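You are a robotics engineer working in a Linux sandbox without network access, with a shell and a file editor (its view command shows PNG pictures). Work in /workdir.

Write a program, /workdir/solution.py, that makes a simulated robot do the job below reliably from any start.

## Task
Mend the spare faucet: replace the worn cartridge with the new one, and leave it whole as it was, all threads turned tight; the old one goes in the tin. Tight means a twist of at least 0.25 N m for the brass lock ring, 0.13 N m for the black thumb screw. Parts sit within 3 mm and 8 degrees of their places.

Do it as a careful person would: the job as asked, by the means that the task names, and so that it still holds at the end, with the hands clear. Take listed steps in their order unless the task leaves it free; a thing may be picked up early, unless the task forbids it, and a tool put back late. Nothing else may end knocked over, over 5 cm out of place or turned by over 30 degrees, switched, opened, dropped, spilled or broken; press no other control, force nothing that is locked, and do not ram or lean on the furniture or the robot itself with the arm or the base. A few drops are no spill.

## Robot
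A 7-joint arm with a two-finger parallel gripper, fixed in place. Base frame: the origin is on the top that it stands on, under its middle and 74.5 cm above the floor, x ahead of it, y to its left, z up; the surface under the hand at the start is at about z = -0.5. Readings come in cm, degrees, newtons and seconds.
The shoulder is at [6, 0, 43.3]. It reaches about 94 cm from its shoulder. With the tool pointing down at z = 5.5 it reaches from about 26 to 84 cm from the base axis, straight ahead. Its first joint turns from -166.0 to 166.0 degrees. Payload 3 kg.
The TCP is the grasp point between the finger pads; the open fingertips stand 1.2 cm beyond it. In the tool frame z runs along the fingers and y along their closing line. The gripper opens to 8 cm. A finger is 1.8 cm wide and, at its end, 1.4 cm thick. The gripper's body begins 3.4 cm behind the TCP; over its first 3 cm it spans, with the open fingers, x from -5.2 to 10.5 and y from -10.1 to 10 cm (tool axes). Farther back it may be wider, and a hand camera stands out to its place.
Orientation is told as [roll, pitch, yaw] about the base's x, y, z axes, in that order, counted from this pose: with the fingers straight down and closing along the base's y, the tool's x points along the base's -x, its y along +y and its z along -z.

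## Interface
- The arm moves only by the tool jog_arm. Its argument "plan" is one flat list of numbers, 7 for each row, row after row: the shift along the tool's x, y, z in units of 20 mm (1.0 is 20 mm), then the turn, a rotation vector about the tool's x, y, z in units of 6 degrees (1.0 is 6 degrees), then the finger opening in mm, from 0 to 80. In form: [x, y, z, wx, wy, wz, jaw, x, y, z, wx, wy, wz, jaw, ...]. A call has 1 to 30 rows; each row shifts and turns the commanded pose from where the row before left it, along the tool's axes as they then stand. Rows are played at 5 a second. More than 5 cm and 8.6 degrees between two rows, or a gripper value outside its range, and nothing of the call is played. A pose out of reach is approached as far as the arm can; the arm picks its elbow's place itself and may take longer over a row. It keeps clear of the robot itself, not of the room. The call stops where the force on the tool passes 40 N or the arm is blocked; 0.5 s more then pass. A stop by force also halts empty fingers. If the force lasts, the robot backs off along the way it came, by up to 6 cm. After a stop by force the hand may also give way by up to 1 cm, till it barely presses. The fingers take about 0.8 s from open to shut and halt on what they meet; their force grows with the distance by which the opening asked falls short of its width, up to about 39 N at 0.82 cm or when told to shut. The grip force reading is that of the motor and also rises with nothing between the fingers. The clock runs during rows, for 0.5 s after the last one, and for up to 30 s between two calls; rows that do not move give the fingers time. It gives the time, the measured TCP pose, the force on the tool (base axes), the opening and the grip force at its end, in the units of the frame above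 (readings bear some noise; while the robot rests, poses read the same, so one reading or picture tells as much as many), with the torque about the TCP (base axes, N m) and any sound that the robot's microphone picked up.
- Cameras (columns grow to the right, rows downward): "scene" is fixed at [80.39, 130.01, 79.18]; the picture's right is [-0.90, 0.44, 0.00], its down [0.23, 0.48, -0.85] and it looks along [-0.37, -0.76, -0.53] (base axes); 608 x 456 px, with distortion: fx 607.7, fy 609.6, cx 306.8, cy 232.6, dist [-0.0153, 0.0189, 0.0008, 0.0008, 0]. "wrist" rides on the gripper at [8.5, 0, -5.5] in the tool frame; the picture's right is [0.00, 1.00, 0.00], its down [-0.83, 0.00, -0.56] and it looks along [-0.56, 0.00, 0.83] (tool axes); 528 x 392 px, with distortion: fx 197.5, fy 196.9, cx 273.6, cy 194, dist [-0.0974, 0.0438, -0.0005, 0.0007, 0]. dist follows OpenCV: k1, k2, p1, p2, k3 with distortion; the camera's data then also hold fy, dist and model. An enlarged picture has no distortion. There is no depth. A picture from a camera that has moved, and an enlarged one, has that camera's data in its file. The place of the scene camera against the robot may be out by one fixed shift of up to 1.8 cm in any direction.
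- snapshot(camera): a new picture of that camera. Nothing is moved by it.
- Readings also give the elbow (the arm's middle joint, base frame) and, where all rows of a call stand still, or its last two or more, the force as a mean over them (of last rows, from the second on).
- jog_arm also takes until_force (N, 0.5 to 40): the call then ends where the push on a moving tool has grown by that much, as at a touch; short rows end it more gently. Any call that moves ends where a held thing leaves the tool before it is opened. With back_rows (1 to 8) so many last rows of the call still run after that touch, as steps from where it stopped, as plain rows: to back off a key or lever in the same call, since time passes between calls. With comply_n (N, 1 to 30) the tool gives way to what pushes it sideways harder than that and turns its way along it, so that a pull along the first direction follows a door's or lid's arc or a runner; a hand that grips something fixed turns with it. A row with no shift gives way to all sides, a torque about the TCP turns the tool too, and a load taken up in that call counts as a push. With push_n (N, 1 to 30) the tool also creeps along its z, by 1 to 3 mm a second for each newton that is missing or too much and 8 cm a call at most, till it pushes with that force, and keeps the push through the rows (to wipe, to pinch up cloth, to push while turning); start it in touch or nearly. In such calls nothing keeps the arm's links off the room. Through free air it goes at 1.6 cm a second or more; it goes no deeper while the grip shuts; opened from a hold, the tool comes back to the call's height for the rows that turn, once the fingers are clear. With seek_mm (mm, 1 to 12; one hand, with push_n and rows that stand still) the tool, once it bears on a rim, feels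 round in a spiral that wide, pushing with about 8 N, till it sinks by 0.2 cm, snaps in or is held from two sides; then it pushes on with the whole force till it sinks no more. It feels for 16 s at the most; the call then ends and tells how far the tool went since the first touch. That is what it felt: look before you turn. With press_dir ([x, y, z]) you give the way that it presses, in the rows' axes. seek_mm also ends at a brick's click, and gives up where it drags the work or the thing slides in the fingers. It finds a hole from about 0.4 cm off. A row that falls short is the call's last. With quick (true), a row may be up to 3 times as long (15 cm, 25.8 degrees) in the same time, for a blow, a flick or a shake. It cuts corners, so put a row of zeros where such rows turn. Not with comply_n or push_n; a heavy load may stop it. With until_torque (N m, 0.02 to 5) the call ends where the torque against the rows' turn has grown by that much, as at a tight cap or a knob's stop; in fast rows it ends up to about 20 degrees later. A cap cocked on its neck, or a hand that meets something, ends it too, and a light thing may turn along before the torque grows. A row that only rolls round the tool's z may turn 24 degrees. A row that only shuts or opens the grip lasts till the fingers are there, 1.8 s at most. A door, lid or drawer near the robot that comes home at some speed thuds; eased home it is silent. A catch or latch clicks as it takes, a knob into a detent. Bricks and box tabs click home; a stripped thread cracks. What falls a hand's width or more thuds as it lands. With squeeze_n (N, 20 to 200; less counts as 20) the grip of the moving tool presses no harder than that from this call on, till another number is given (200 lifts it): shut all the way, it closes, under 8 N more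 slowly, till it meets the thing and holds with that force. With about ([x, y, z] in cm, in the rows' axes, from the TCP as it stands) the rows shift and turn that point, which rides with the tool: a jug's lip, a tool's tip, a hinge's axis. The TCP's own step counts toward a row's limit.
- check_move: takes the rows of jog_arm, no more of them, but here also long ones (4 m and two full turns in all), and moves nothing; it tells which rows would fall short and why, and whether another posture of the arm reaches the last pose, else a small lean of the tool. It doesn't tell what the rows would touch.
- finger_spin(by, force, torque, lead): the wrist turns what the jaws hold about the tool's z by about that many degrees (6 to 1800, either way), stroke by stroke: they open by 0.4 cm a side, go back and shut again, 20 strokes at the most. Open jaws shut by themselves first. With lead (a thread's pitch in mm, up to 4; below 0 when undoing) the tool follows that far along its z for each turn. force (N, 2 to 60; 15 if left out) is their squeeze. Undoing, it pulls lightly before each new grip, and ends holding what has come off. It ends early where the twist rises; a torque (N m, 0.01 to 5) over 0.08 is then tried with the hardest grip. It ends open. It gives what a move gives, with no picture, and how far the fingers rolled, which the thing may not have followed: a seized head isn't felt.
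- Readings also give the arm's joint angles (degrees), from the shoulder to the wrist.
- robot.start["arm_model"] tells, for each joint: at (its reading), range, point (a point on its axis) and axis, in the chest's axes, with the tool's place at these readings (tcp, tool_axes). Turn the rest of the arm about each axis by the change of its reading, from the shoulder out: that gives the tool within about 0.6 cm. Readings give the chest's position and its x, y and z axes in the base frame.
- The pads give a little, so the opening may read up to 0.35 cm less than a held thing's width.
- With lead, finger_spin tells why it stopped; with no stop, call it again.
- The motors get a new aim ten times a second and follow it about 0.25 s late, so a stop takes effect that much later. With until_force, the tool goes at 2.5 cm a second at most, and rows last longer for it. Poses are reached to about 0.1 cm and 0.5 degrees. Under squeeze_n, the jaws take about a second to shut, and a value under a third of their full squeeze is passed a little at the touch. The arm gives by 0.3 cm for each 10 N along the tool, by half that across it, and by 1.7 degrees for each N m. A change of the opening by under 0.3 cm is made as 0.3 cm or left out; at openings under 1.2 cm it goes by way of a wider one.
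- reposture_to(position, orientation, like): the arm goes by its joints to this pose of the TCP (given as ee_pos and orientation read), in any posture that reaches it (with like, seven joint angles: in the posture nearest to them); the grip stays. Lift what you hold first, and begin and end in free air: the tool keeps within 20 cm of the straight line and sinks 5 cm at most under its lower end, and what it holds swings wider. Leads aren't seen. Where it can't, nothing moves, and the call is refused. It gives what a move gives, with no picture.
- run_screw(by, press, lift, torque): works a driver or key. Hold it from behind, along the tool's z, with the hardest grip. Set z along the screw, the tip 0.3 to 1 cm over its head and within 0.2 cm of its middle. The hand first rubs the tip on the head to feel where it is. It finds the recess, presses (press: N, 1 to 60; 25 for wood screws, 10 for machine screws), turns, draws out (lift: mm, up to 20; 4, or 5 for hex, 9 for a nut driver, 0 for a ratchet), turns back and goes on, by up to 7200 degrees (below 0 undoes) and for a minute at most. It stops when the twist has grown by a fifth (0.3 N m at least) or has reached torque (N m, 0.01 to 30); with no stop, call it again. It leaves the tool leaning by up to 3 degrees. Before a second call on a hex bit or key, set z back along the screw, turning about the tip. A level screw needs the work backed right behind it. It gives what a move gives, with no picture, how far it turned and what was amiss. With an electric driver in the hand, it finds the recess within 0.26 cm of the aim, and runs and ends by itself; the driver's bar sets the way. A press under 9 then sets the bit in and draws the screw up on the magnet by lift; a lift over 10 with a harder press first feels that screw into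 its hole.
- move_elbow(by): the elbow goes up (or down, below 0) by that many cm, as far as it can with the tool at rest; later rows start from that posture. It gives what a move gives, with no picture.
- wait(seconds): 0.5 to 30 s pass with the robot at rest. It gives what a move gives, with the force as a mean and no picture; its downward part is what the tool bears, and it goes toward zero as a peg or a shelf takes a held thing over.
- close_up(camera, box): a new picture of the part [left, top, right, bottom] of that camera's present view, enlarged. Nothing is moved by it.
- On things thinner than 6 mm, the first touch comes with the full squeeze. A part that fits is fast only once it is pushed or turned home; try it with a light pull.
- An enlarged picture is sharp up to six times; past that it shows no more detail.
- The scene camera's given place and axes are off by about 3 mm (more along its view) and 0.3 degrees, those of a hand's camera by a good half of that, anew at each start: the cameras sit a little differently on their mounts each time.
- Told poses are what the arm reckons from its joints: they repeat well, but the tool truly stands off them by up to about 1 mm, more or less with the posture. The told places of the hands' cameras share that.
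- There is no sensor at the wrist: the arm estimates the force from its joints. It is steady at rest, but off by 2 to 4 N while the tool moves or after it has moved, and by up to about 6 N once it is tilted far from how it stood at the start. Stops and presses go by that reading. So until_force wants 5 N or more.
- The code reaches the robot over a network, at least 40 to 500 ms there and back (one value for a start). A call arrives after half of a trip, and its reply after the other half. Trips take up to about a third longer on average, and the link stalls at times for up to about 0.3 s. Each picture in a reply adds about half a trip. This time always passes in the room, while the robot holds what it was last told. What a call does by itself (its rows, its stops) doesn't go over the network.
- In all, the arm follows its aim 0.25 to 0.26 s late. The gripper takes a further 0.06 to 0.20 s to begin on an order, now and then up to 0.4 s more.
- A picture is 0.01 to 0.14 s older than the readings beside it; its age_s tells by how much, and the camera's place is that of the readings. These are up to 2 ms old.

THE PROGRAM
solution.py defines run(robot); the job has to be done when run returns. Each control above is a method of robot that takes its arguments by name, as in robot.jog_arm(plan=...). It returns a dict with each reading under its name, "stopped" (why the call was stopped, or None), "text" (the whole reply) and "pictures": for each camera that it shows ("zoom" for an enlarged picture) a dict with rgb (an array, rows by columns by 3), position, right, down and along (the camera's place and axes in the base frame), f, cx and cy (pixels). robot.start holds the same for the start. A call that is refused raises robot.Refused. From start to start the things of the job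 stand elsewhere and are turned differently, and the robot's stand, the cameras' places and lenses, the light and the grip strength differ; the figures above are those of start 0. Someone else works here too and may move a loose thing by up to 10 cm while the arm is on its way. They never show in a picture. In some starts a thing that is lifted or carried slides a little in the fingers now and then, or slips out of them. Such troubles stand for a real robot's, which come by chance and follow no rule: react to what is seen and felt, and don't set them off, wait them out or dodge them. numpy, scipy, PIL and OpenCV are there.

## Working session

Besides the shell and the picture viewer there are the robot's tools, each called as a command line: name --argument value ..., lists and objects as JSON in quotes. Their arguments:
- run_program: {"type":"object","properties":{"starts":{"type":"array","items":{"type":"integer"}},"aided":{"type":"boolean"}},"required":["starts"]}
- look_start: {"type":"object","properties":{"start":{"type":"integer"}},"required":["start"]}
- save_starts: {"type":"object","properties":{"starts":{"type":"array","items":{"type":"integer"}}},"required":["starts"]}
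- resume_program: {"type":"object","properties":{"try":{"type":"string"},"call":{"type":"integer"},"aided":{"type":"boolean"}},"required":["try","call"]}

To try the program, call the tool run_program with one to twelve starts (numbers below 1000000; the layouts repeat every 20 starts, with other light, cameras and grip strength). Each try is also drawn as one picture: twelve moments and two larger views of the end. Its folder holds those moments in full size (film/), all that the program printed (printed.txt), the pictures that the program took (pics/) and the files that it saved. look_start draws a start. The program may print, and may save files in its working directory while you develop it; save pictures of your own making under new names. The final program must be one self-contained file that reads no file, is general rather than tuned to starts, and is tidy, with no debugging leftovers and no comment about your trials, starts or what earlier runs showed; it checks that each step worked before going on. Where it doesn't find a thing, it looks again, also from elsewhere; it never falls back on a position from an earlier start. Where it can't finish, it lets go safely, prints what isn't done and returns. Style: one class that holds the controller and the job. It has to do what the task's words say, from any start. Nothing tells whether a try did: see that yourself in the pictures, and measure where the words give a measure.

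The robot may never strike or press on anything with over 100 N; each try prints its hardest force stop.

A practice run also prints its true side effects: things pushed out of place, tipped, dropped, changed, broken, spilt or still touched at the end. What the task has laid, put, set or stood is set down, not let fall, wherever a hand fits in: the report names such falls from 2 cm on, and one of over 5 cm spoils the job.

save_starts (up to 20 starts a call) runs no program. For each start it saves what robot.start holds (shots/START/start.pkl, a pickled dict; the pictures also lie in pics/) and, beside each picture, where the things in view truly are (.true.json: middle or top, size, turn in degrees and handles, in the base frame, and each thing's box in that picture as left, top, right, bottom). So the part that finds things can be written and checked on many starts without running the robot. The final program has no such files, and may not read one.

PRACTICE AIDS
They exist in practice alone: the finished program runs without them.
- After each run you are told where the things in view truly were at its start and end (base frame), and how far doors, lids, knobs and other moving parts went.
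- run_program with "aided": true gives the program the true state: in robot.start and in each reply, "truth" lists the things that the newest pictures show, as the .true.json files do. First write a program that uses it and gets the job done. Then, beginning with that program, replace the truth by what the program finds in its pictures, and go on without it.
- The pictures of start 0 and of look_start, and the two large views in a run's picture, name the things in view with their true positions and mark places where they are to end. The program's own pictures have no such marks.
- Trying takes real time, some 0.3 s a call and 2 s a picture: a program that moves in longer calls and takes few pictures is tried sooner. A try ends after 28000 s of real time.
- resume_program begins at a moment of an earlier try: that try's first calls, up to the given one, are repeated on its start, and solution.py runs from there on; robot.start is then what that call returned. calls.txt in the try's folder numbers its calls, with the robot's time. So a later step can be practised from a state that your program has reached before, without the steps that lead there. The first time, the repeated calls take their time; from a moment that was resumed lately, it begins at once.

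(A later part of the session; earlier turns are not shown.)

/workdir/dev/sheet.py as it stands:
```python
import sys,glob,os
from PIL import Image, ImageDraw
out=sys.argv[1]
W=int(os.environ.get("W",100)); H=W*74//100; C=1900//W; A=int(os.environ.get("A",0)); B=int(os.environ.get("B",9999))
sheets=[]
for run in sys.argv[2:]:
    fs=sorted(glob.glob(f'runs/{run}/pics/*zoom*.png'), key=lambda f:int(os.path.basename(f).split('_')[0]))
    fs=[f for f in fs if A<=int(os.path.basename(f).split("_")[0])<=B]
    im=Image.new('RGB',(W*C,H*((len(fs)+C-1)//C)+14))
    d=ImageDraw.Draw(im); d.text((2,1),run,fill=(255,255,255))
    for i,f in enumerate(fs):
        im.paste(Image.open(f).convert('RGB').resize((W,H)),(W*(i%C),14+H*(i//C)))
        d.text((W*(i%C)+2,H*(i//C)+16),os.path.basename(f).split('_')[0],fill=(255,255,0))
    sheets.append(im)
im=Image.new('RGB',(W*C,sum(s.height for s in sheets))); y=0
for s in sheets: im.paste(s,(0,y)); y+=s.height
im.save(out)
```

View /tmp/s149.png

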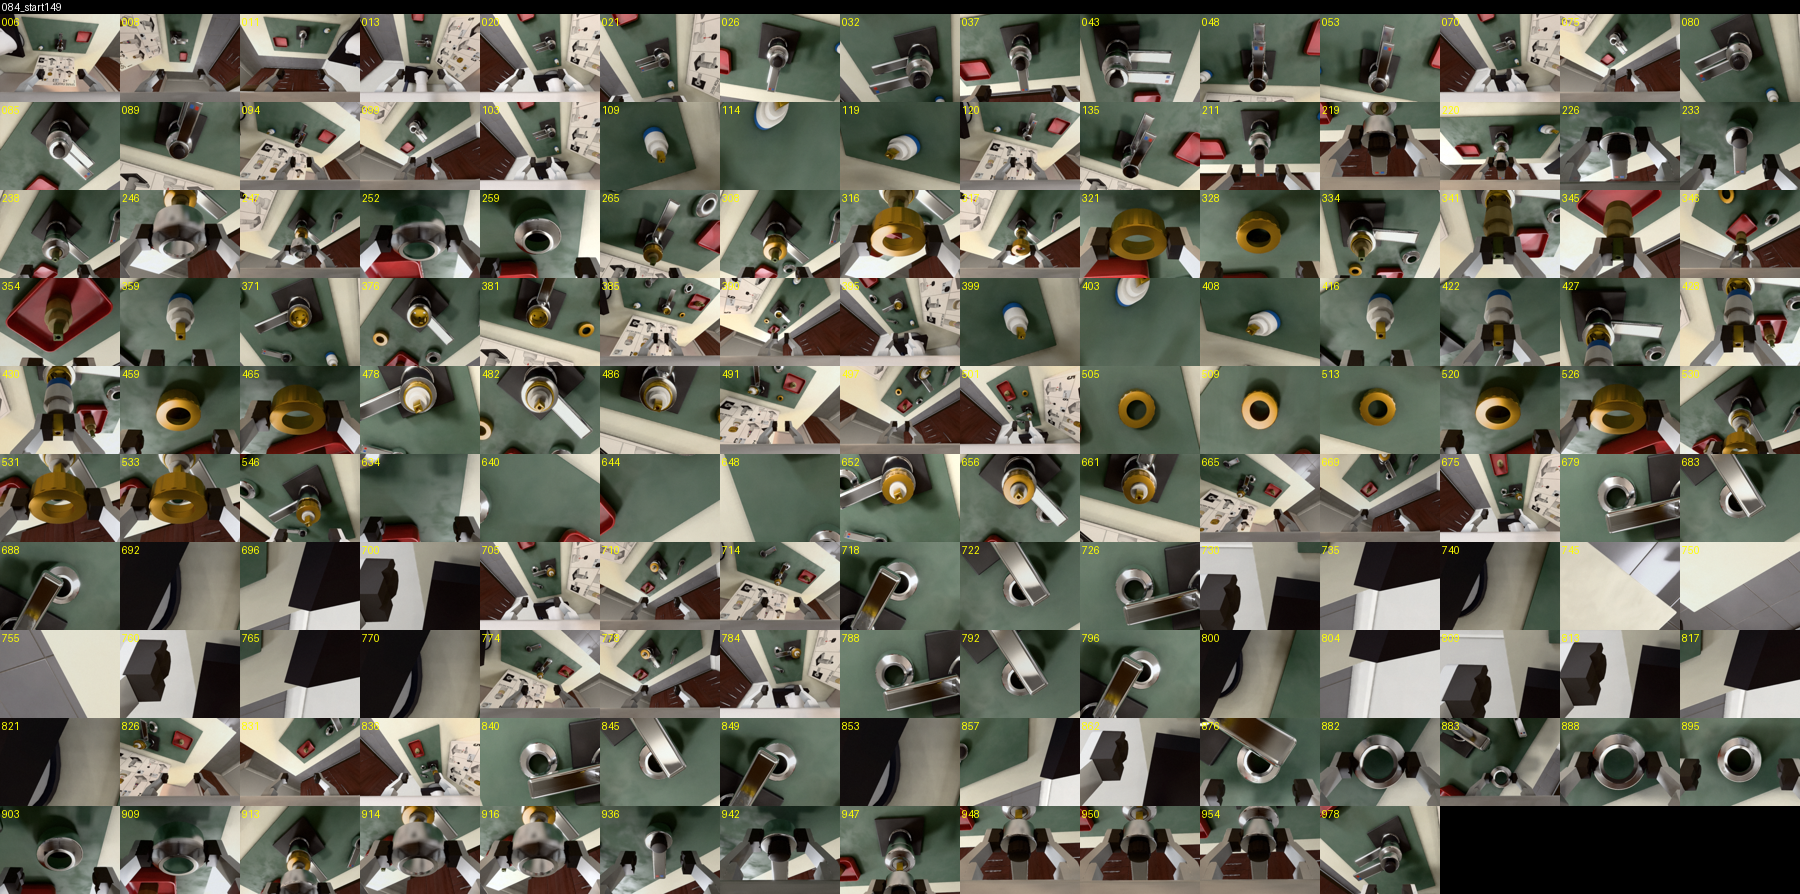

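View /tmp/s157.png

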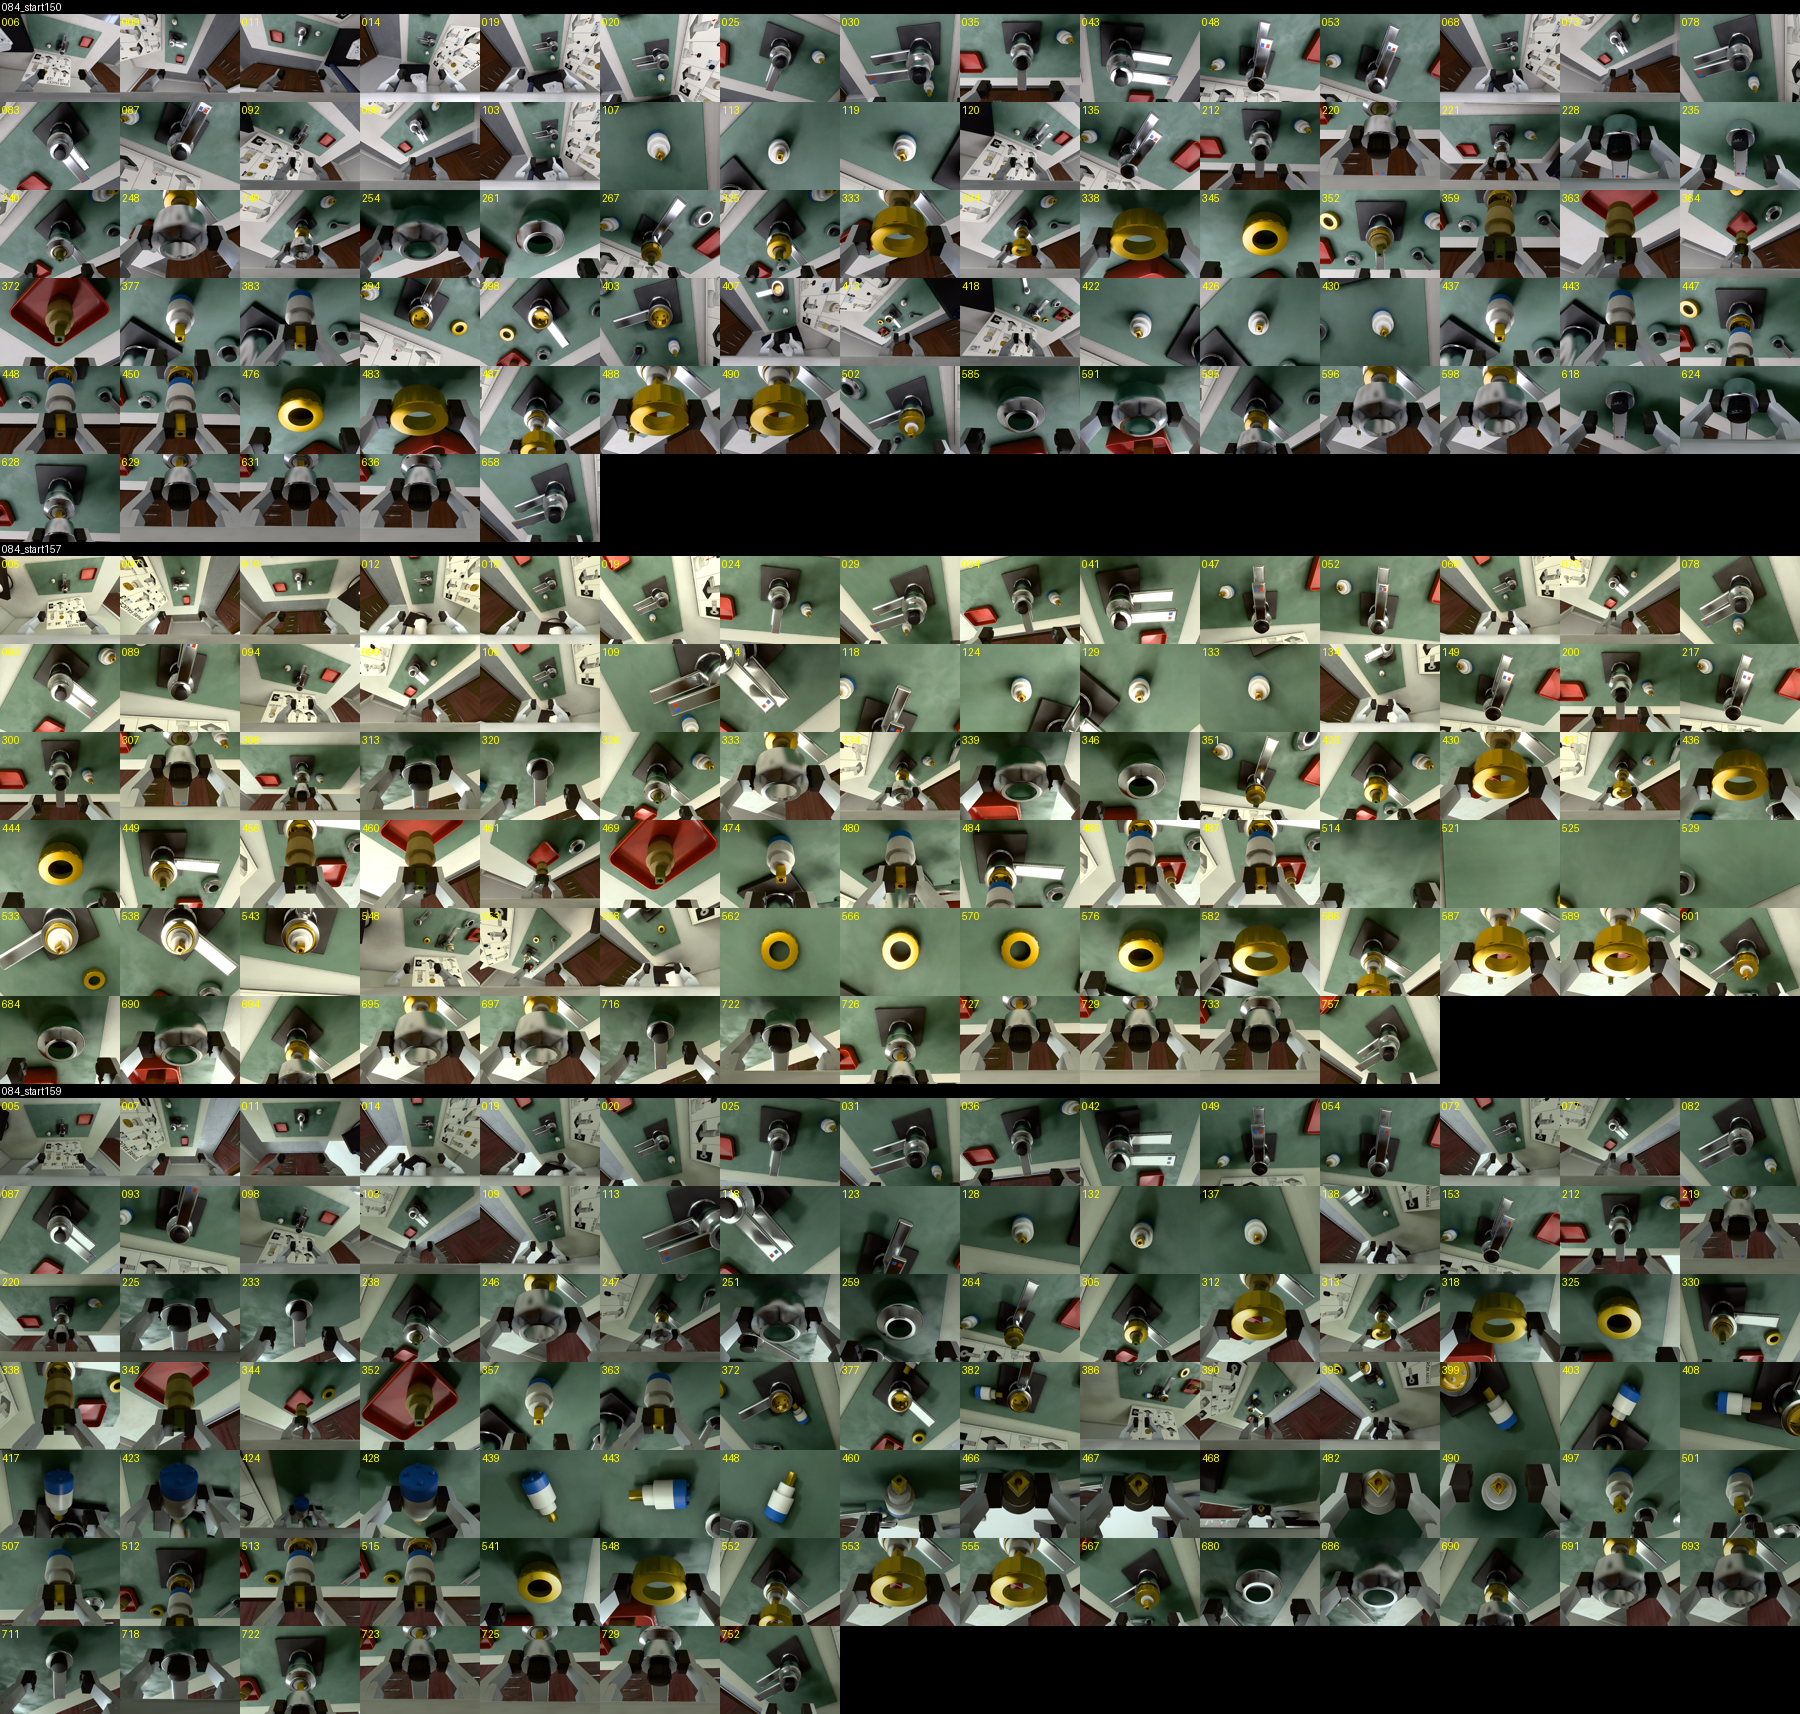

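```bash
cd /workdir; grep -v -E "^[0-9]+ [0-9.]+ s [a-z_]+$" runs/084_start1*/calls.txt | head; ls runs/084_start149/pics | sed -n 1,400p | awk -F_ '$1>=355 && $1<=372' | tr '\n' ' '; cmp solution.py dev/main.py && echo same; df -h /workdir | tail -1
```

```text
359_zoom.json 359_zoom.png 371_zoom.json 371_zoom.png same
/dev/vda        252G   14G   68G  17% /
```

run_program --starts '[160,161,162,163,164,165,166,167,168,169,170,171]'

```text
start 160: the program ran to its end; ended at 1144 s after 661 calls; force stops 1, the hardest at 40 N; side effects: none; picture: runs/085_start160/film.png
truly, at the start (base frame, cm): new cartridge middle [30.3, 18.6, 4.0], turned -57.0 degrees; tap lever middle [36.9, 33.5, 13.9], turned -138.0 degrees; chrome dome middle [39.1, 31.0, 10.9], turned -138.0 degrees; black thumb screw middle [39.1, 31.0, 14.4], turned -138.0 degrees; scrap top [48.4, 51.6, 0.9], turned -138.0 degrees; spare faucet middle [37.0, 33.4, 5.5], turned -138.0 degrees; tap parts board middle [35.6, 35.0, 0.0], turned -138.0 degrees
truly, at the end (base frame, cm): tap lever middle [36.8, 33.6, 13.9], turned -138.0 degrees; chrome dome middle [39.1, 31.1, 10.9], turned -139.0 degrees; black thumb screw middle [39.1, 31.1, 14.4], turned 22.0 degrees; worn cartridge middle [48.3, 51.6, 4.5], turned 176.0 degrees; scrap top [48.4, 51.6, 0.9], turned -138.0 degrees; spare faucet middle [37.0, 33.4, 5.5], turned -138.0 degrees; tap parts board middle [35.6, 35.0, 0.0], turned -138.0 degrees; tap leaflet middle [51.2, 8.4, 13.4], turned -136.0 degrees; tin middle [48.4, 51.6, 1.8], turned -138.0 degrees
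The faucet is mended.

start 161: the program ran to its end; ended at 1128 s after 652 calls; force stops 0; side effects: none; picture: runs/085_start161/film.png
truly, at the start (base frame, cm): new cartridge middle [21.2, 30.7, 3.5], turned -32.0 degrees; tap lever middle [21.1, 47.2, 13.1], turned -101.0 degrees; chrome dome middle [24.3, 46.5, 10.2], turned -101.0 degrees; black thumb screw middle [24.3, 46.5, 13.7], turned 116.0 degrees; scrap top [19.2, 69.1, 0.3], turned -101.0 degrees; tap leaflet middle [46.1, 34.2, 13.0], turned -100.0 degrees; spare faucet middle [21.2, 47.1, 4.9], turned -101.0 degrees; tap parts board middle [19.0, 47.6, -0.5], turned -101.0 degrees
truly, at the end (base frame, cm): tap lever middle [21.2, 47.4, 13.1], turned -104.0 degrees; chrome dome middle [24.4, 46.6, 10.2], turned -98.0 degrees; black thumb screw middle [24.4, 46.6, 13.6], turned -64.0 degrees; worn cartridge middle [19.3, 69.2, 3.8], turned -54.0 degrees; scrap top [19.2, 69.2, 0.3], turned -101.0 degrees; spare faucet middle [21.3, 47.2, 4.9], turned -102.0 degrees; tap parts board middle [19.0, 47.6, -0.5], turned -101.0 degrees; tap leaflet middle [46.1, 34.2, 13.0], turned -100.0 degrees; tin middle [19.2, 69.2, 1.1], turned -101.0 degrees
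The faucet is mended.

start 162: the program ran to its end; ended at 1138 s after 709 calls; force stops 0; side effects: none; picture: runs/085_start162/film.png
truly, at the start (base frame, cm): new cartridge middle [51.4, 17.2, 3.8], turned 82.0 degrees; tap lever middle [54.6, 31.7, 13.1], turned -141.0 degrees; chrome dome middle [56.6, 29.2, 10.3], turned -141.0 degrees; black thumb screw middle [56.6, 29.2, 13.6], turned -141.0 degrees; scrap top [67.6, 49.6, 0.8], turned -141.0 degrees
truly, at the end (base frame, cm): tap lever middle [54.6, 31.3, 13.1], turned -139.0 degrees; chrome dome middle [56.7, 29.0, 10.3], turned 175.0 degrees; black thumb screw middle [56.7, 29.0, 13.6], turned 13.0 degrees; worn cartridge middle [66.7, 48.6, 4.2], turned -89.0 degrees; scrap top [67.7, 49.7, 0.8], turned -141.0 degrees; spare faucet middle [54.9, 31.4, 5.2], turned -144.0 degrees; tap parts board middle [53.4, 33.4, 0.0], turned -141.0 degrees; tap leaflet middle [69.7, 10.3, 13.1], turned -140.0 degrees; tin middle [67.7, 49.7, 1.8], turned -141.0 degrees
The faucet is mended.

start 163: the program ran to its end; ended at 1038 s after 644 calls; force stops 0; side effects: none; picture: runs/085_start163/film.png
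truly, at the start (base frame, cm): new cartridge middle [25.8, 16.5, 3.7], turned -78.0 degrees; tap lever middle [43.5, 32.7, 13.3], turned -141.0 degrees; chrome dome middle [45.5, 30.2, 10.4], turned -141.0 degrees; black thumb screw middle [45.5, 30.2, 13.8], turned -36.0 degrees; scrap top [55.4, 50.1, 0.7], turned -141.0 degrees; spare faucet middle [43.6, 32.6, 5.2], turned -141.0 degrees; tap parts board middle [42.2, 34.3, -0.2], turned -141.0 degrees; tin middle [55.4, 50.1, 1.6], turned -141.0 degrees; tap leaflet middle [58.8, 7.6, 12.7], turned -131.0 degrees
truly, at the end (base frame, cm): tap lever middle [43.8, 32.6, 13.3], turned -141.0 degrees; chrome dome middle [45.7, 30.0, 10.4], turned -141.0 degrees; black thumb screw middle [45.7, 30.0, 13.8], turned 0.0 degrees; worn cartridge middle [55.4, 50.3, 4.1], turned -96.0 degrees; scrap top [55.5, 50.1, 0.7], turned -141.0 degrees; spare faucet middle [43.8, 32.4, 5.2], turned -141.0 degrees; tap parts board middle [42.2, 34.4, -0.2], turned -141.0 degrees; tap leaflet middle [58.8, 7.6, 12.7], turned -131.0 degrees; tin middle [55.5, 50.1, 1.6], turned -141.0 degrees
The faucet is mended.

start 164: the program ran to its end; ended at 1106 s after 606 calls; force stops 0; side effects: none; picture: runs/085_start164/film.png
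truly, at the start (base frame, cm): new cartridge middle [32.4, 30.0, 4.1], turned -84.0 degrees; tap lever middle [42.3, 45.1, 13.4], turned -128.0 degrees; chrome dome middle [44.8, 43.1, 10.7], turned -128.0 degrees; black thumb screw middle [44.8, 43.1, 14.1], turned -108.0 degrees; scrap top [50.3, 64.8, 1.1], turned -128.0 degrees; tap leaflet middle [64.8, 29.3, 13.9], turned -129.0 degrees; spare faucet middle [42.4, 45.0, 5.6], turned -128.0 degrees; tap parts board middle [40.7, 46.3, 0.3], turned -128.0 degrees
truly, at the end (base frame, cm): tap lever middle [42.3, 44.9, 13.5], turned -130.0 degrees; chrome dome middle [44.7, 42.8, 10.7], turned -130.0 degrees; black thumb screw middle [44.7, 42.8, 14.0], turned -24.0 degrees; worn cartridge middle [48.7, 63.0, 4.6], turned -85.0 degrees; scrap top [50.3, 64.8, 1.1], turned -128.0 degrees; spare faucet middle [42.4, 44.8, 5.6], turned -130.0 degrees; tap parts board middle [40.6, 46.3, 0.3], turned -128.0 degrees; tap leaflet middle [64.8, 29.3, 13.9], turned -129.0 degrees; tin middle [50.3, 64.8, 2.0], turned -128.0 degrees
The faucet is mended.

start 165: the program ran to its end; ended at 1222 s after 790 calls; force stops 0; side effects: none; picture: runs/085_start165/film.png
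truly, at the start (base frame, cm): new cartridge middle [28.8, 1.2, 3.9], turned -175.0 degrees; tap lever middle [51.8, 4.6, 13.8], turned -176.0 degrees; chrome dome middle [52.0, 1.2, 10.9], turned -176.0 degrees; black thumb screw middle [52.0, 1.2, 14.5], turned 177.0 degrees; scrap top [71.6, 11.8, 0.6], turned -176.0 degrees
truly, at the end (base frame, cm): tap lever middle [51.9, 4.7, 13.9], turned -177.0 degrees; chrome dome middle [52.0, 1.3, 10.9], turned 125.0 degrees; black thumb screw middle [52.0, 1.3, 14.4], turned -158.0 degrees; worn cartridge middle [71.4, 11.4, 4.3], turned -135.0 degrees; scrap top [71.7, 11.9, 0.6], turned -176.0 degrees; spare faucet middle [51.8, 4.5, 5.4], turned -177.0 degrees; tap parts board middle [51.7, 6.7, -0.2], turned -176.0 degrees; tap leaflet middle [55.1, -26.1, 13.3], turned -165.0 degrees; tin middle [71.7, 11.9, 1.5], turned -176.0 degrees
The faucet is mended.

start 166: the program ran to its end; ended at 1119 s after 685 calls; force stops 0; side effects: none; picture: runs/085_start166/film.png
truly, at the start (base frame, cm): new cartridge middle [30.3, 30.7, 3.3], turned 91.0 degrees; tap lever middle [35.4, 40.3, 12.5], turned -125.0 degrees; chrome dome middle [38.0, 38.4, 9.8], turned -125.0 degrees; black thumb screw middle [38.0, 38.4, 13.2], turned 169.0 degrees; scrap top [42.5, 60.8, 0.3], turned -125.0 degrees; spare faucet middle [35.6, 40.2, 4.7], turned -125.0 degrees; tap parts board middle [33.7, 41.5, -0.5], turned -125.0 degrees; tap leaflet middle [57.7, 21.1, 11.8], turned -127.0 degrees
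truly, at the end (base frame, cm): tap lever middle [35.3, 40.1, 12.6], turned -122.0 degrees; chrome dome middle [38.0, 38.4, 9.8], turned -127.0 degrees; black thumb screw middle [38.0, 38.4, 13.1], turned -138.0 degrees; worn cartridge middle [42.5, 60.4, 3.7], turned -80.0 degrees; scrap top [42.5, 60.8, 0.3], turned -125.0 degrees; spare faucet middle [35.6, 40.1, 4.7], turned -126.0 degrees; tap parts board middle [33.7, 41.5, -0.5], turned -125.0 degrees; tap leaflet middle [57.7, 21.1, 11.8], turned -127.0 degrees; tin middle [42.5, 60.8, 1.2], turned -125.0 degrees
The faucet is mended.

start 167: the program ran to its end; ended at 1217 s after 725 calls; force stops 0; side effects: none; picture: runs/085_start167/film.png
truly, at the start (base frame, cm): new cartridge middle [42.2, 12.8, 4.3], turned 106.0 degrees; tap lever middle [50.6, 25.5, 13.9], turned -143.0 degrees; chrome dome middle [52.6, 22.9, 11.1], turned -143.0 degrees; black thumb screw middle [52.6, 22.9, 14.6], turned 8.0 degrees; scrap top [63.1, 42.0, 1.2], turned -143.0 degrees
truly, at the end (base frame, cm): tap lever middle [50.6, 25.4, 14.0], turned -140.0 degrees; chrome dome middle [52.6, 22.9, 11.1], turned 158.0 degrees; black thumb screw middle [52.6, 22.9, 14.5], turned -138.0 degrees; worn cartridge middle [63.1, 41.9, 4.7], turned -101.0 degrees; scrap top [63.2, 42.0, 1.2], turned -143.0 degrees; spare faucet middle [50.8, 25.4, 5.8], turned -144.0 degrees; tap parts board middle [49.5, 27.1, 0.3], turned -143.0 degrees; tap leaflet middle [67.6, 2.3, 13.1], turned -155.0 degrees; tin middle [63.2, 42.0, 2.0], turned -143.0 degrees
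The faucet is mended.

start 168: the program ran to its end; ended at 1091 s after 678 calls; force stops 1, the hardest at 41 N; side effects: none; picture: runs/085_start168/film.png
truly, at the start (base frame, cm): new cartridge middle [33.9, 27.0, 4.3], turned 116.0 degrees; tap lever middle [48.2, 40.5, 14.2], turned -139.0 degrees; chrome dome middle [50.4, 38.0, 11.2], turned -139.0 degrees; black thumb screw middle [50.4, 38.0, 14.7], turned -139.0 degrees; scrap top [59.7, 58.5, 1.1], turned -139.0 degrees; tap leaflet middle [65.3, 21.0, 12.9], turned -139.0 degrees; spare faucet middle [48.3, 40.4, 5.8], turned -139.0 degrees; tap parts board middle [46.9, 42.1, 0.2], turned -139.0 degrees
truly, at the end (base frame, cm): tap lever middle [48.3, 40.6, 14.2], turned -141.0 degrees; chrome dome middle [50.5, 38.0, 11.2], turned -159.0 degrees; black thumb screw middle [50.5, 38.0, 14.7], turned -98.0 degrees; worn cartridge middle [58.1, 57.2, 4.7], turned -95.0 degrees; scrap top [59.7, 58.6, 1.1], turned -139.0 degrees; spare faucet middle [48.4, 40.4, 5.8], turned -139.0 degrees; tap parts board middle [46.9, 42.1, 0.2], turned -139.0 degrees; tap leaflet middle [65.3, 21.0, 12.9], turned -139.0 degrees; tin middle [59.7, 58.6, 2.1], turned -139.0 degrees
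The faucet is mended.

start 169: the program ran to its end; ended at 1106 s after 661 calls; force stops 0; side effects: none; picture: runs/085_start169/film.png
truly, at the start (base frame, cm): new cartridge middle [28.6, -1.7, 3.9], turned 163.0 degrees; tap lever middle [46.3, 8.6, 13.2], turned -169.0 degrees; chrome dome middle [46.8, 5.5, 10.3], turned -169.0 degrees; black thumb screw middle [46.8, 5.5, 13.7], turned -169.0 degrees; scrap top [65.0, 17.8, 0.8], turned -169.0 degrees; spare faucet middle [46.3, 8.4, 5.3], turned -169.0 degrees; tap parts board middle [45.9, 10.5, 0.0], turned -169.0 degrees; tin middle [65.0, 17.8, 1.7], turned -169.0 degrees
truly, at the end (base frame, cm): tap lever middle [46.0, 8.4, 13.2], turned -167.0 degrees; chrome dome middle [46.7, 5.3, 10.3], turned -169.0 degrees; black thumb screw middle [46.7, 5.3, 13.7], turned -80.0 degrees; worn cartridge middle [64.9, 17.7, 4.2], turned -125.0 degrees; scrap top [65.0, 17.8, 0.8], turned -169.0 degrees; spare faucet middle [46.2, 8.3, 5.3], turned -170.0 degrees; tap parts board middle [45.9, 10.5, 0.0], turned -169.0 degrees; tap leaflet middle [47.8, -19.5, 13.0], turned -172.0 degrees; tin middle [65.0, 17.8, 1.7], turned -169.0 degrees
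The faucet is mended.

start 170: the program ran to its end; ended at 1343 s after 866 calls; force stops 0; side effects: none; picture: runs/085_start170/film.png
truly, at the start (base frame, cm): new cartridge middle [10.9, 34.8, 3.6], turned -148.0 degrees; tap lever middle [8.9, 48.4, 13.5], turned -102.0 degrees; chrome dome middle [12.2, 47.7, 10.6], turned -102.0 degrees; black thumb screw middle [12.2, 47.7, 14.2], turned -110.0 degrees; scrap top [7.5, 70.6, 0.4], turned -102.0 degrees; spare faucet middle [9.1, 48.3, 5.1], turned -102.0 degrees; tap parts board middle [6.9, 48.8, -0.5], turned -102.0 degrees; tap leaflet middle [32.6, 36.3, 12.5], turned -104.0 degrees
truly, at the end (base frame, cm): tap lever middle [8.9, 48.4, 13.6], turned -102.0 degrees; chrome dome middle [12.2, 47.7, 10.6], turned 170.0 degrees; black thumb screw middle [12.2, 47.7, 14.2], turned -72.0 degrees; worn cartridge middle [7.4, 70.4, 4.0], turned -146.0 degrees; scrap top [7.4, 70.6, 0.4], turned -102.0 degrees; spare faucet middle [9.1, 48.3, 5.1], turned -102.0 degrees; tap parts board middle [6.9, 48.8, -0.5], turned -102.0 degrees; tap leaflet middle [32.6, 36.3, 12.5], turned -104.0 degrees; tin middle [7.4, 70.6, 1.3], turned -102.0 degrees
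The faucet is mended.

start 171: the program ran to its end; ended at 1194 s after 718 calls; force stops 0; side effects: none; picture: runs/085_start171/film.png
truly, at the start (base frame, cm): new cartridge middle [43.1, 17.2, 3.7], turned 125.0 degrees; tap lever middle [47.4, 28.9, 13.3], turned -142.0 degrees; chrome dome middle [49.4, 26.3, 10.5], turned -142.0 degrees; black thumb screw middle [49.4, 26.3, 14.0], turned -85.0 degrees; scrap top [59.9, 45.7, 0.5], turned -142.0 degrees; spare faucet middle [47.5, 28.7, 5.2], turned -142.0 degrees; tap leaflet middle [68.0, 4.6, 12.8], turned -140.0 degrees; tap parts board middle [46.2, 30.4, -0.3], turned -142.0 degrees
truly, at the end (base frame, cm): tap lever middle [47.6, 28.8, 13.4], turned -144.0 degrees; chrome dome middle [49.5, 26.1, 10.5], turned -143.0 degrees; black thumb screw middle [49.5, 26.1, 13.9], turned -115.0 degrees; worn cartridge middle [59.9, 45.6, 4.1], turned -97.0 degrees; scrap top [60.0, 45.7, 0.5], turned -142.0 degrees; spare faucet middle [47.6, 28.6, 5.2], turned -144.0 degrees; tap parts board middle [46.2, 30.4, -0.3], turned -142.0 degrees; tap leaflet middle [68.0, 4.6, 12.8], turned -140.0 degrees; tin middle [60.0, 45.7, 1.4], turned -142.0 degrees
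The faucet is mended.
```

```bash
cd /workdir; for s in $(seq 160 171); do echo "$s: closeups $(grep -c close_up runs/085_start$s/calls.txt) elbow $(grep -c move_elbow runs/085_start$s/calls.txt) check $(grep -c check_move runs/085_start$s/calls.txt)"; done; W=100 python3 dev/sheet.py /tmp/s160.png 085_start160 085_start168 085_start165 085_start170; cat dev/mk.py; cat dev/f.sh; cat dev/map.py
```

```text
160: closeups 69 elbow 0 check 46
161: closeups 69 elbow 0 check 46
162: closeups 69 elbow 0 check 46
163: closeups 69 elbow 0 check 46
164: closeups 69 elbow 0 check 46
165: closeups 90 elbow 0 check 65
166: closeups 79 elbow 0 check 56
167: closeups 69 elbow 0 check 46
168: closeups 75 elbow 0 check 52
169: closeups 72 elbow 0 check 49
170: closeups 103 elbow 0 check 80
171: closeups 69 elbow 0 check 46
"""mk.py [stop=key] [resume=run:key] [extra=file]"""
import sys, pickle, zlib, base64
s = open('/workdir/dev/main.py').read() + open('/workdir/dev/harness.py').read()
for a in sys.argv[1:]:
    k, v = a.split('=', 1)
    if k == 'stop': s += f"CONFIG['stop'] = {v!r}\n"
    if k == 'extra': s += open(v).read()
    if k == 'resume':
        run, key = v.split(':'); n, d = pickle.load(open(f'/workdir/runs/{run}/states.pkl', 'rb'))[key]; print('resume at call', n)
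        s += f"CONFIG['resume'] = {key!r}, {base64.b64encode(zlib.compress(pickle.dumps(d)))!r}\nCONFIG['call'] = {n}\n"
compile(s, 'solution.py', 'exec'); open('/workdir/solution.py', 'w').write(s)
awk -v a=$2 -v b=$3 '$1>=a && $1<=b' runs/$1/log.txt | grep -E "${4:-grip |release|approach|SETBACK|MISS|hunch.* 0\.[4567][0-9]* err|PRESS|DROP}" | sed -E "s/'//g; s/ F-?[0-9]+ L.*//; s/ [0-9.]+s$//; s/^([0-9]+) [0-9]+s/\1/; s/  +/ /g" | cut -c1-${5:-130}
import sys,glob,os
run=sys.argv[1]; a,b=int(sys.argv[2]),int(sys.argv[3])
fs=sorted(int(os.path.basename(f).split('_')[0]) for f in glob.glob(f'runs/{run}/pics/*zoom*.png'))
cs=[l.split() for l in open(f'runs/{run}/calls.txt') if 'close_up' in l]
print('; '.join(f'pic {f} call {c[0]} {c[1]}s' for f,c in zip(fs,cs) if a<=f<=b))
```

View /tmp/s160.png

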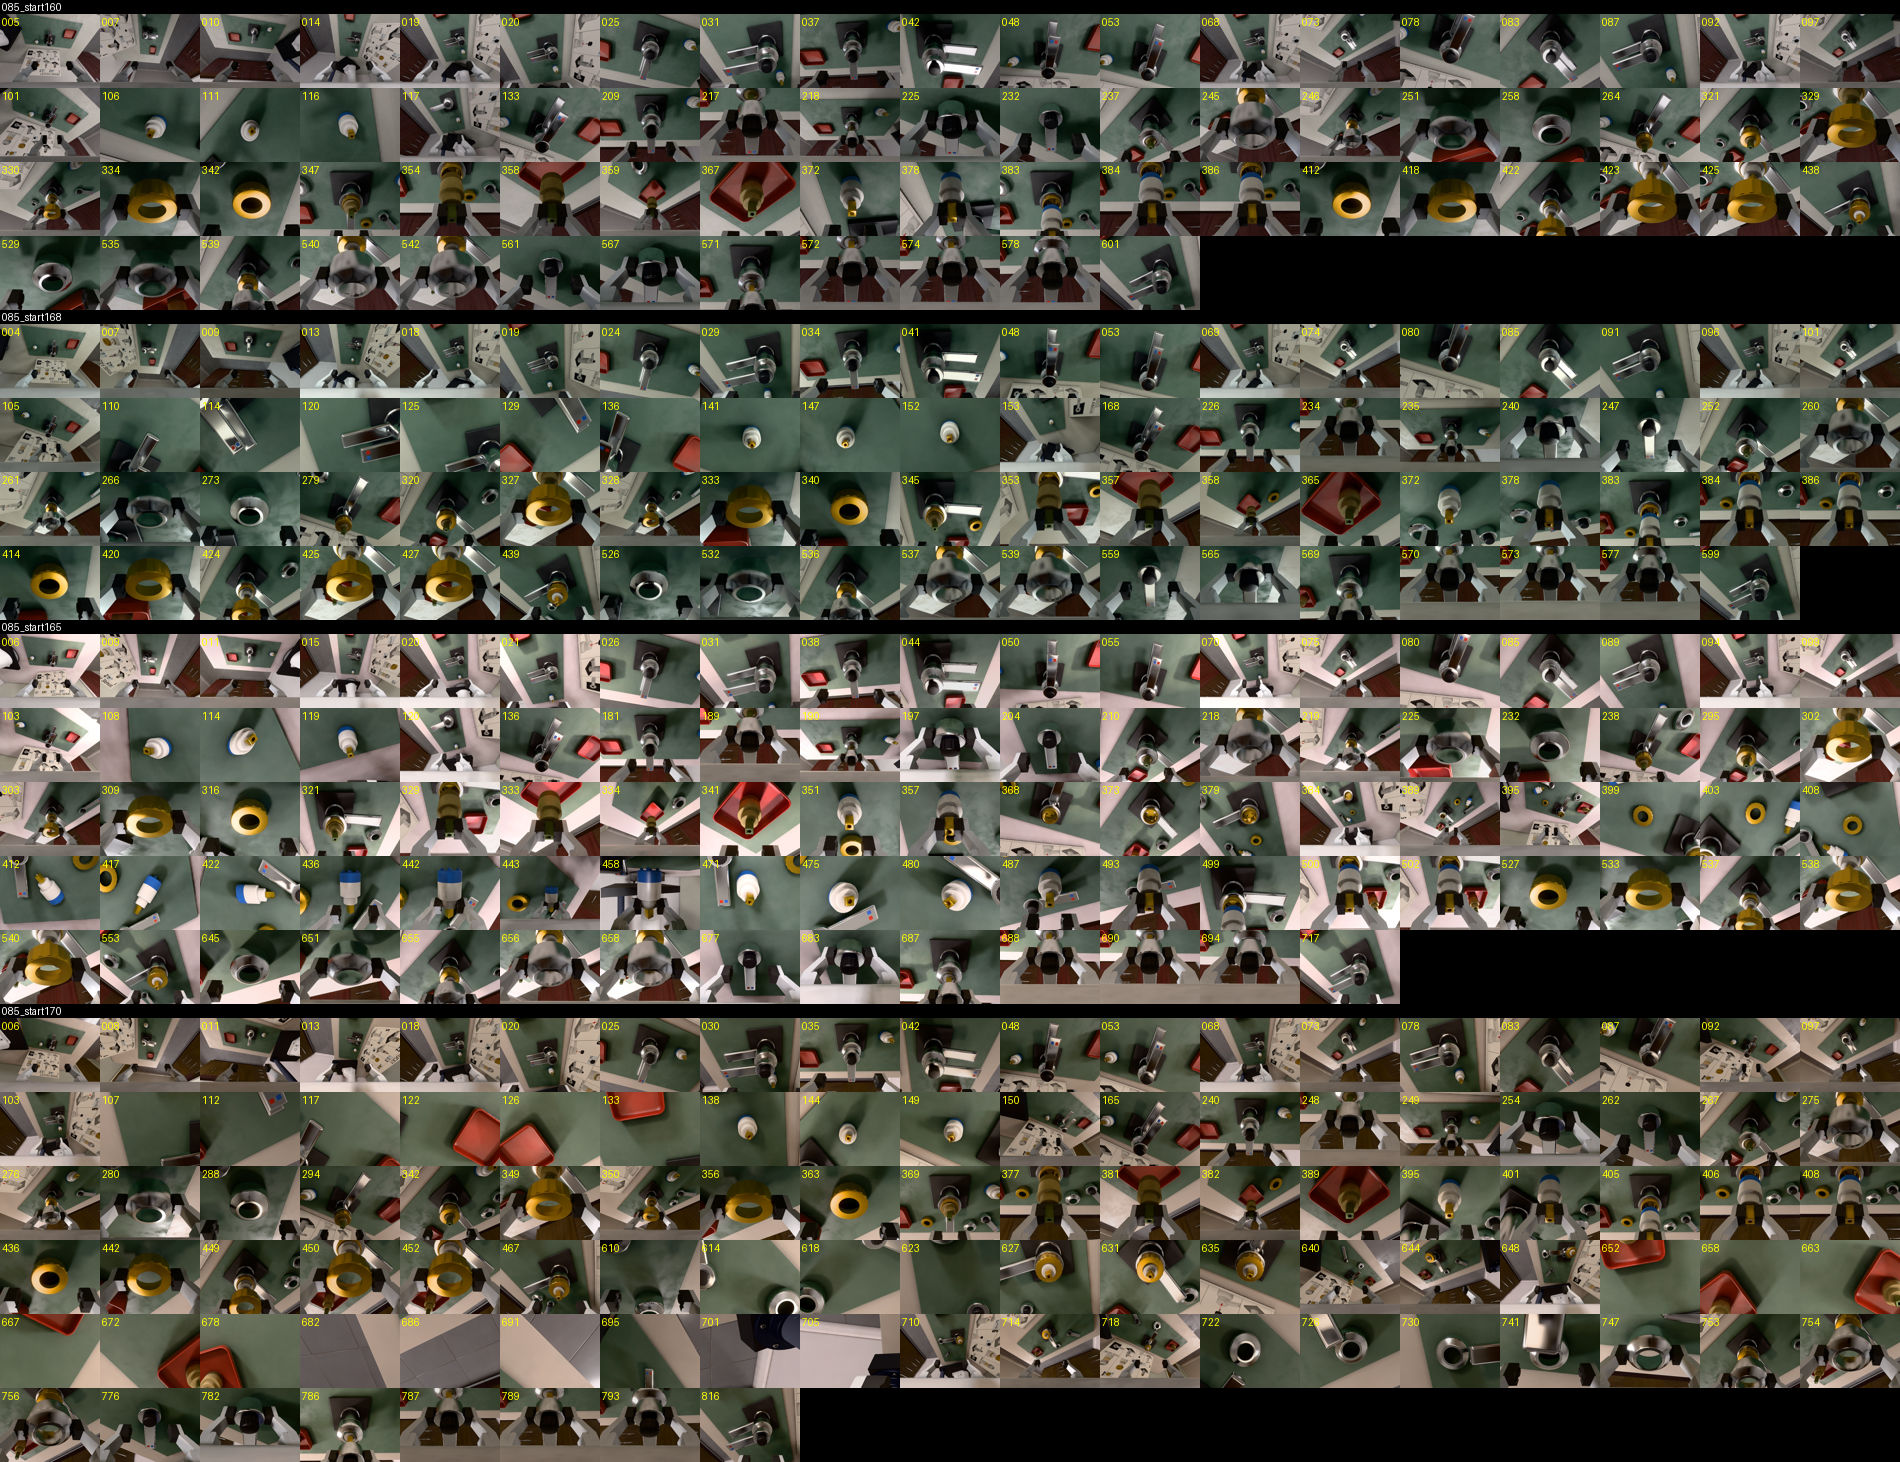

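```bash
cd /workdir; python3 dev/map.py 085_start160 380 415; python3 dev/map.py 085_start168 380 415; awk '$1>=405 && $1<=445' runs/085_start160/calls.txt | sed 's/ s / /' | tr '\n' ';'; echo; awk '$1>=410 && $1<=450' runs/085_start168/calls.txt | sed 's/ s / /' | tr '\n' ';'; W=100 python3 dev/sheet.py /tmp/s166.png 085_start166
```

```text
pic 383 call 338 612.8s; pic 384 call 339 614.0s; pic 386 call 341 615.6s; pic 412 call 366 658.3s
pic 383 call 339 589.7s; pic 384 call 340 590.9s; pic 386 call 342 592.5s; pic 414 call 368 637.9s
405 724.4 jog_arm;406 726.9 jog_arm;407 727.7 jog_arm;408 728.6 jog_arm;409 730.3 jog_arm;410 731.2 jog_arm;411 737.5 jog_arm;412 738.8 jog_arm;413 741.3 jog_arm;414 742.2 jog_arm;415 743.0 jog_arm;416 744.7 jog_arm;417 745.6 jog_arm;418 755.5 jog_arm;419 756.6 jog_arm;420 759.0 jog_arm;421 759.9 jog_arm;422 760.8 jog_arm;423 762.5 jog_arm;424 763.4 jog_arm;425 773.2 jog_arm;426 774.3 jog_arm;427 776.9 jog_arm;428 777.8 jog_arm;429 778.6 jog_arm;430 780.3 jog_arm;431 781.2 jog_arm;432 787.5 jog_arm;433 788.7 jog_arm;434 791.3 jog_arm;435 792.2 jog_arm;436 793.1 jog_arm;437 794.8 jog_arm;438 795.6 jog_arm;439 797.4 jog_arm;440 798.6 jog_arm;441 799.5 jog_arm;442 800.4 jog_arm;443 801.3 jog_arm;444 802.1 jog_arm;445 803.0 jog_arm;
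410 707.0 jog_arm;411 708.4 jog_arm;412 709.3 jog_arm;413 715.5 jog_arm;414 716.5 jog_arm;415 719.1 jog_arm;416 719.9 jog_arm;417 720.7 jog_arm;418 722.2 jog_arm;419 723.0 jog_arm;420 730.0 jog_arm;421 731.0 jog_arm;422 733.5 jog_arm;423 734.3 jog_arm;424 735.1 jog_arm;425 736.7 jog_arm;426 737.6 jog_arm;427 743.8 jog_arm;428 744.8 jog_arm;429 747.4 jog_arm;430 748.2 jog_arm;431 749.0 jog_arm;432 750.5 jog_arm;433 751.3 jog_arm;434 757.2 jog_arm;435 758.2 jog_arm;436 759.1 jog_arm;437 759.9 jog_arm;438 760.7 jog_arm;439 761.6 jog_arm;440 762.4 jog_arm;441 763.2 jog_arm;442 764.1 jog_arm;443 764.9 jog_arm;444 765.7 jog_arm;445 766.5 jog_arm;446 767.6 jog_arm;447 768.4 jog_arm;448 769.2 jog_arm;449 771.0 jog_arm;450 771.8 jog_arm;
```

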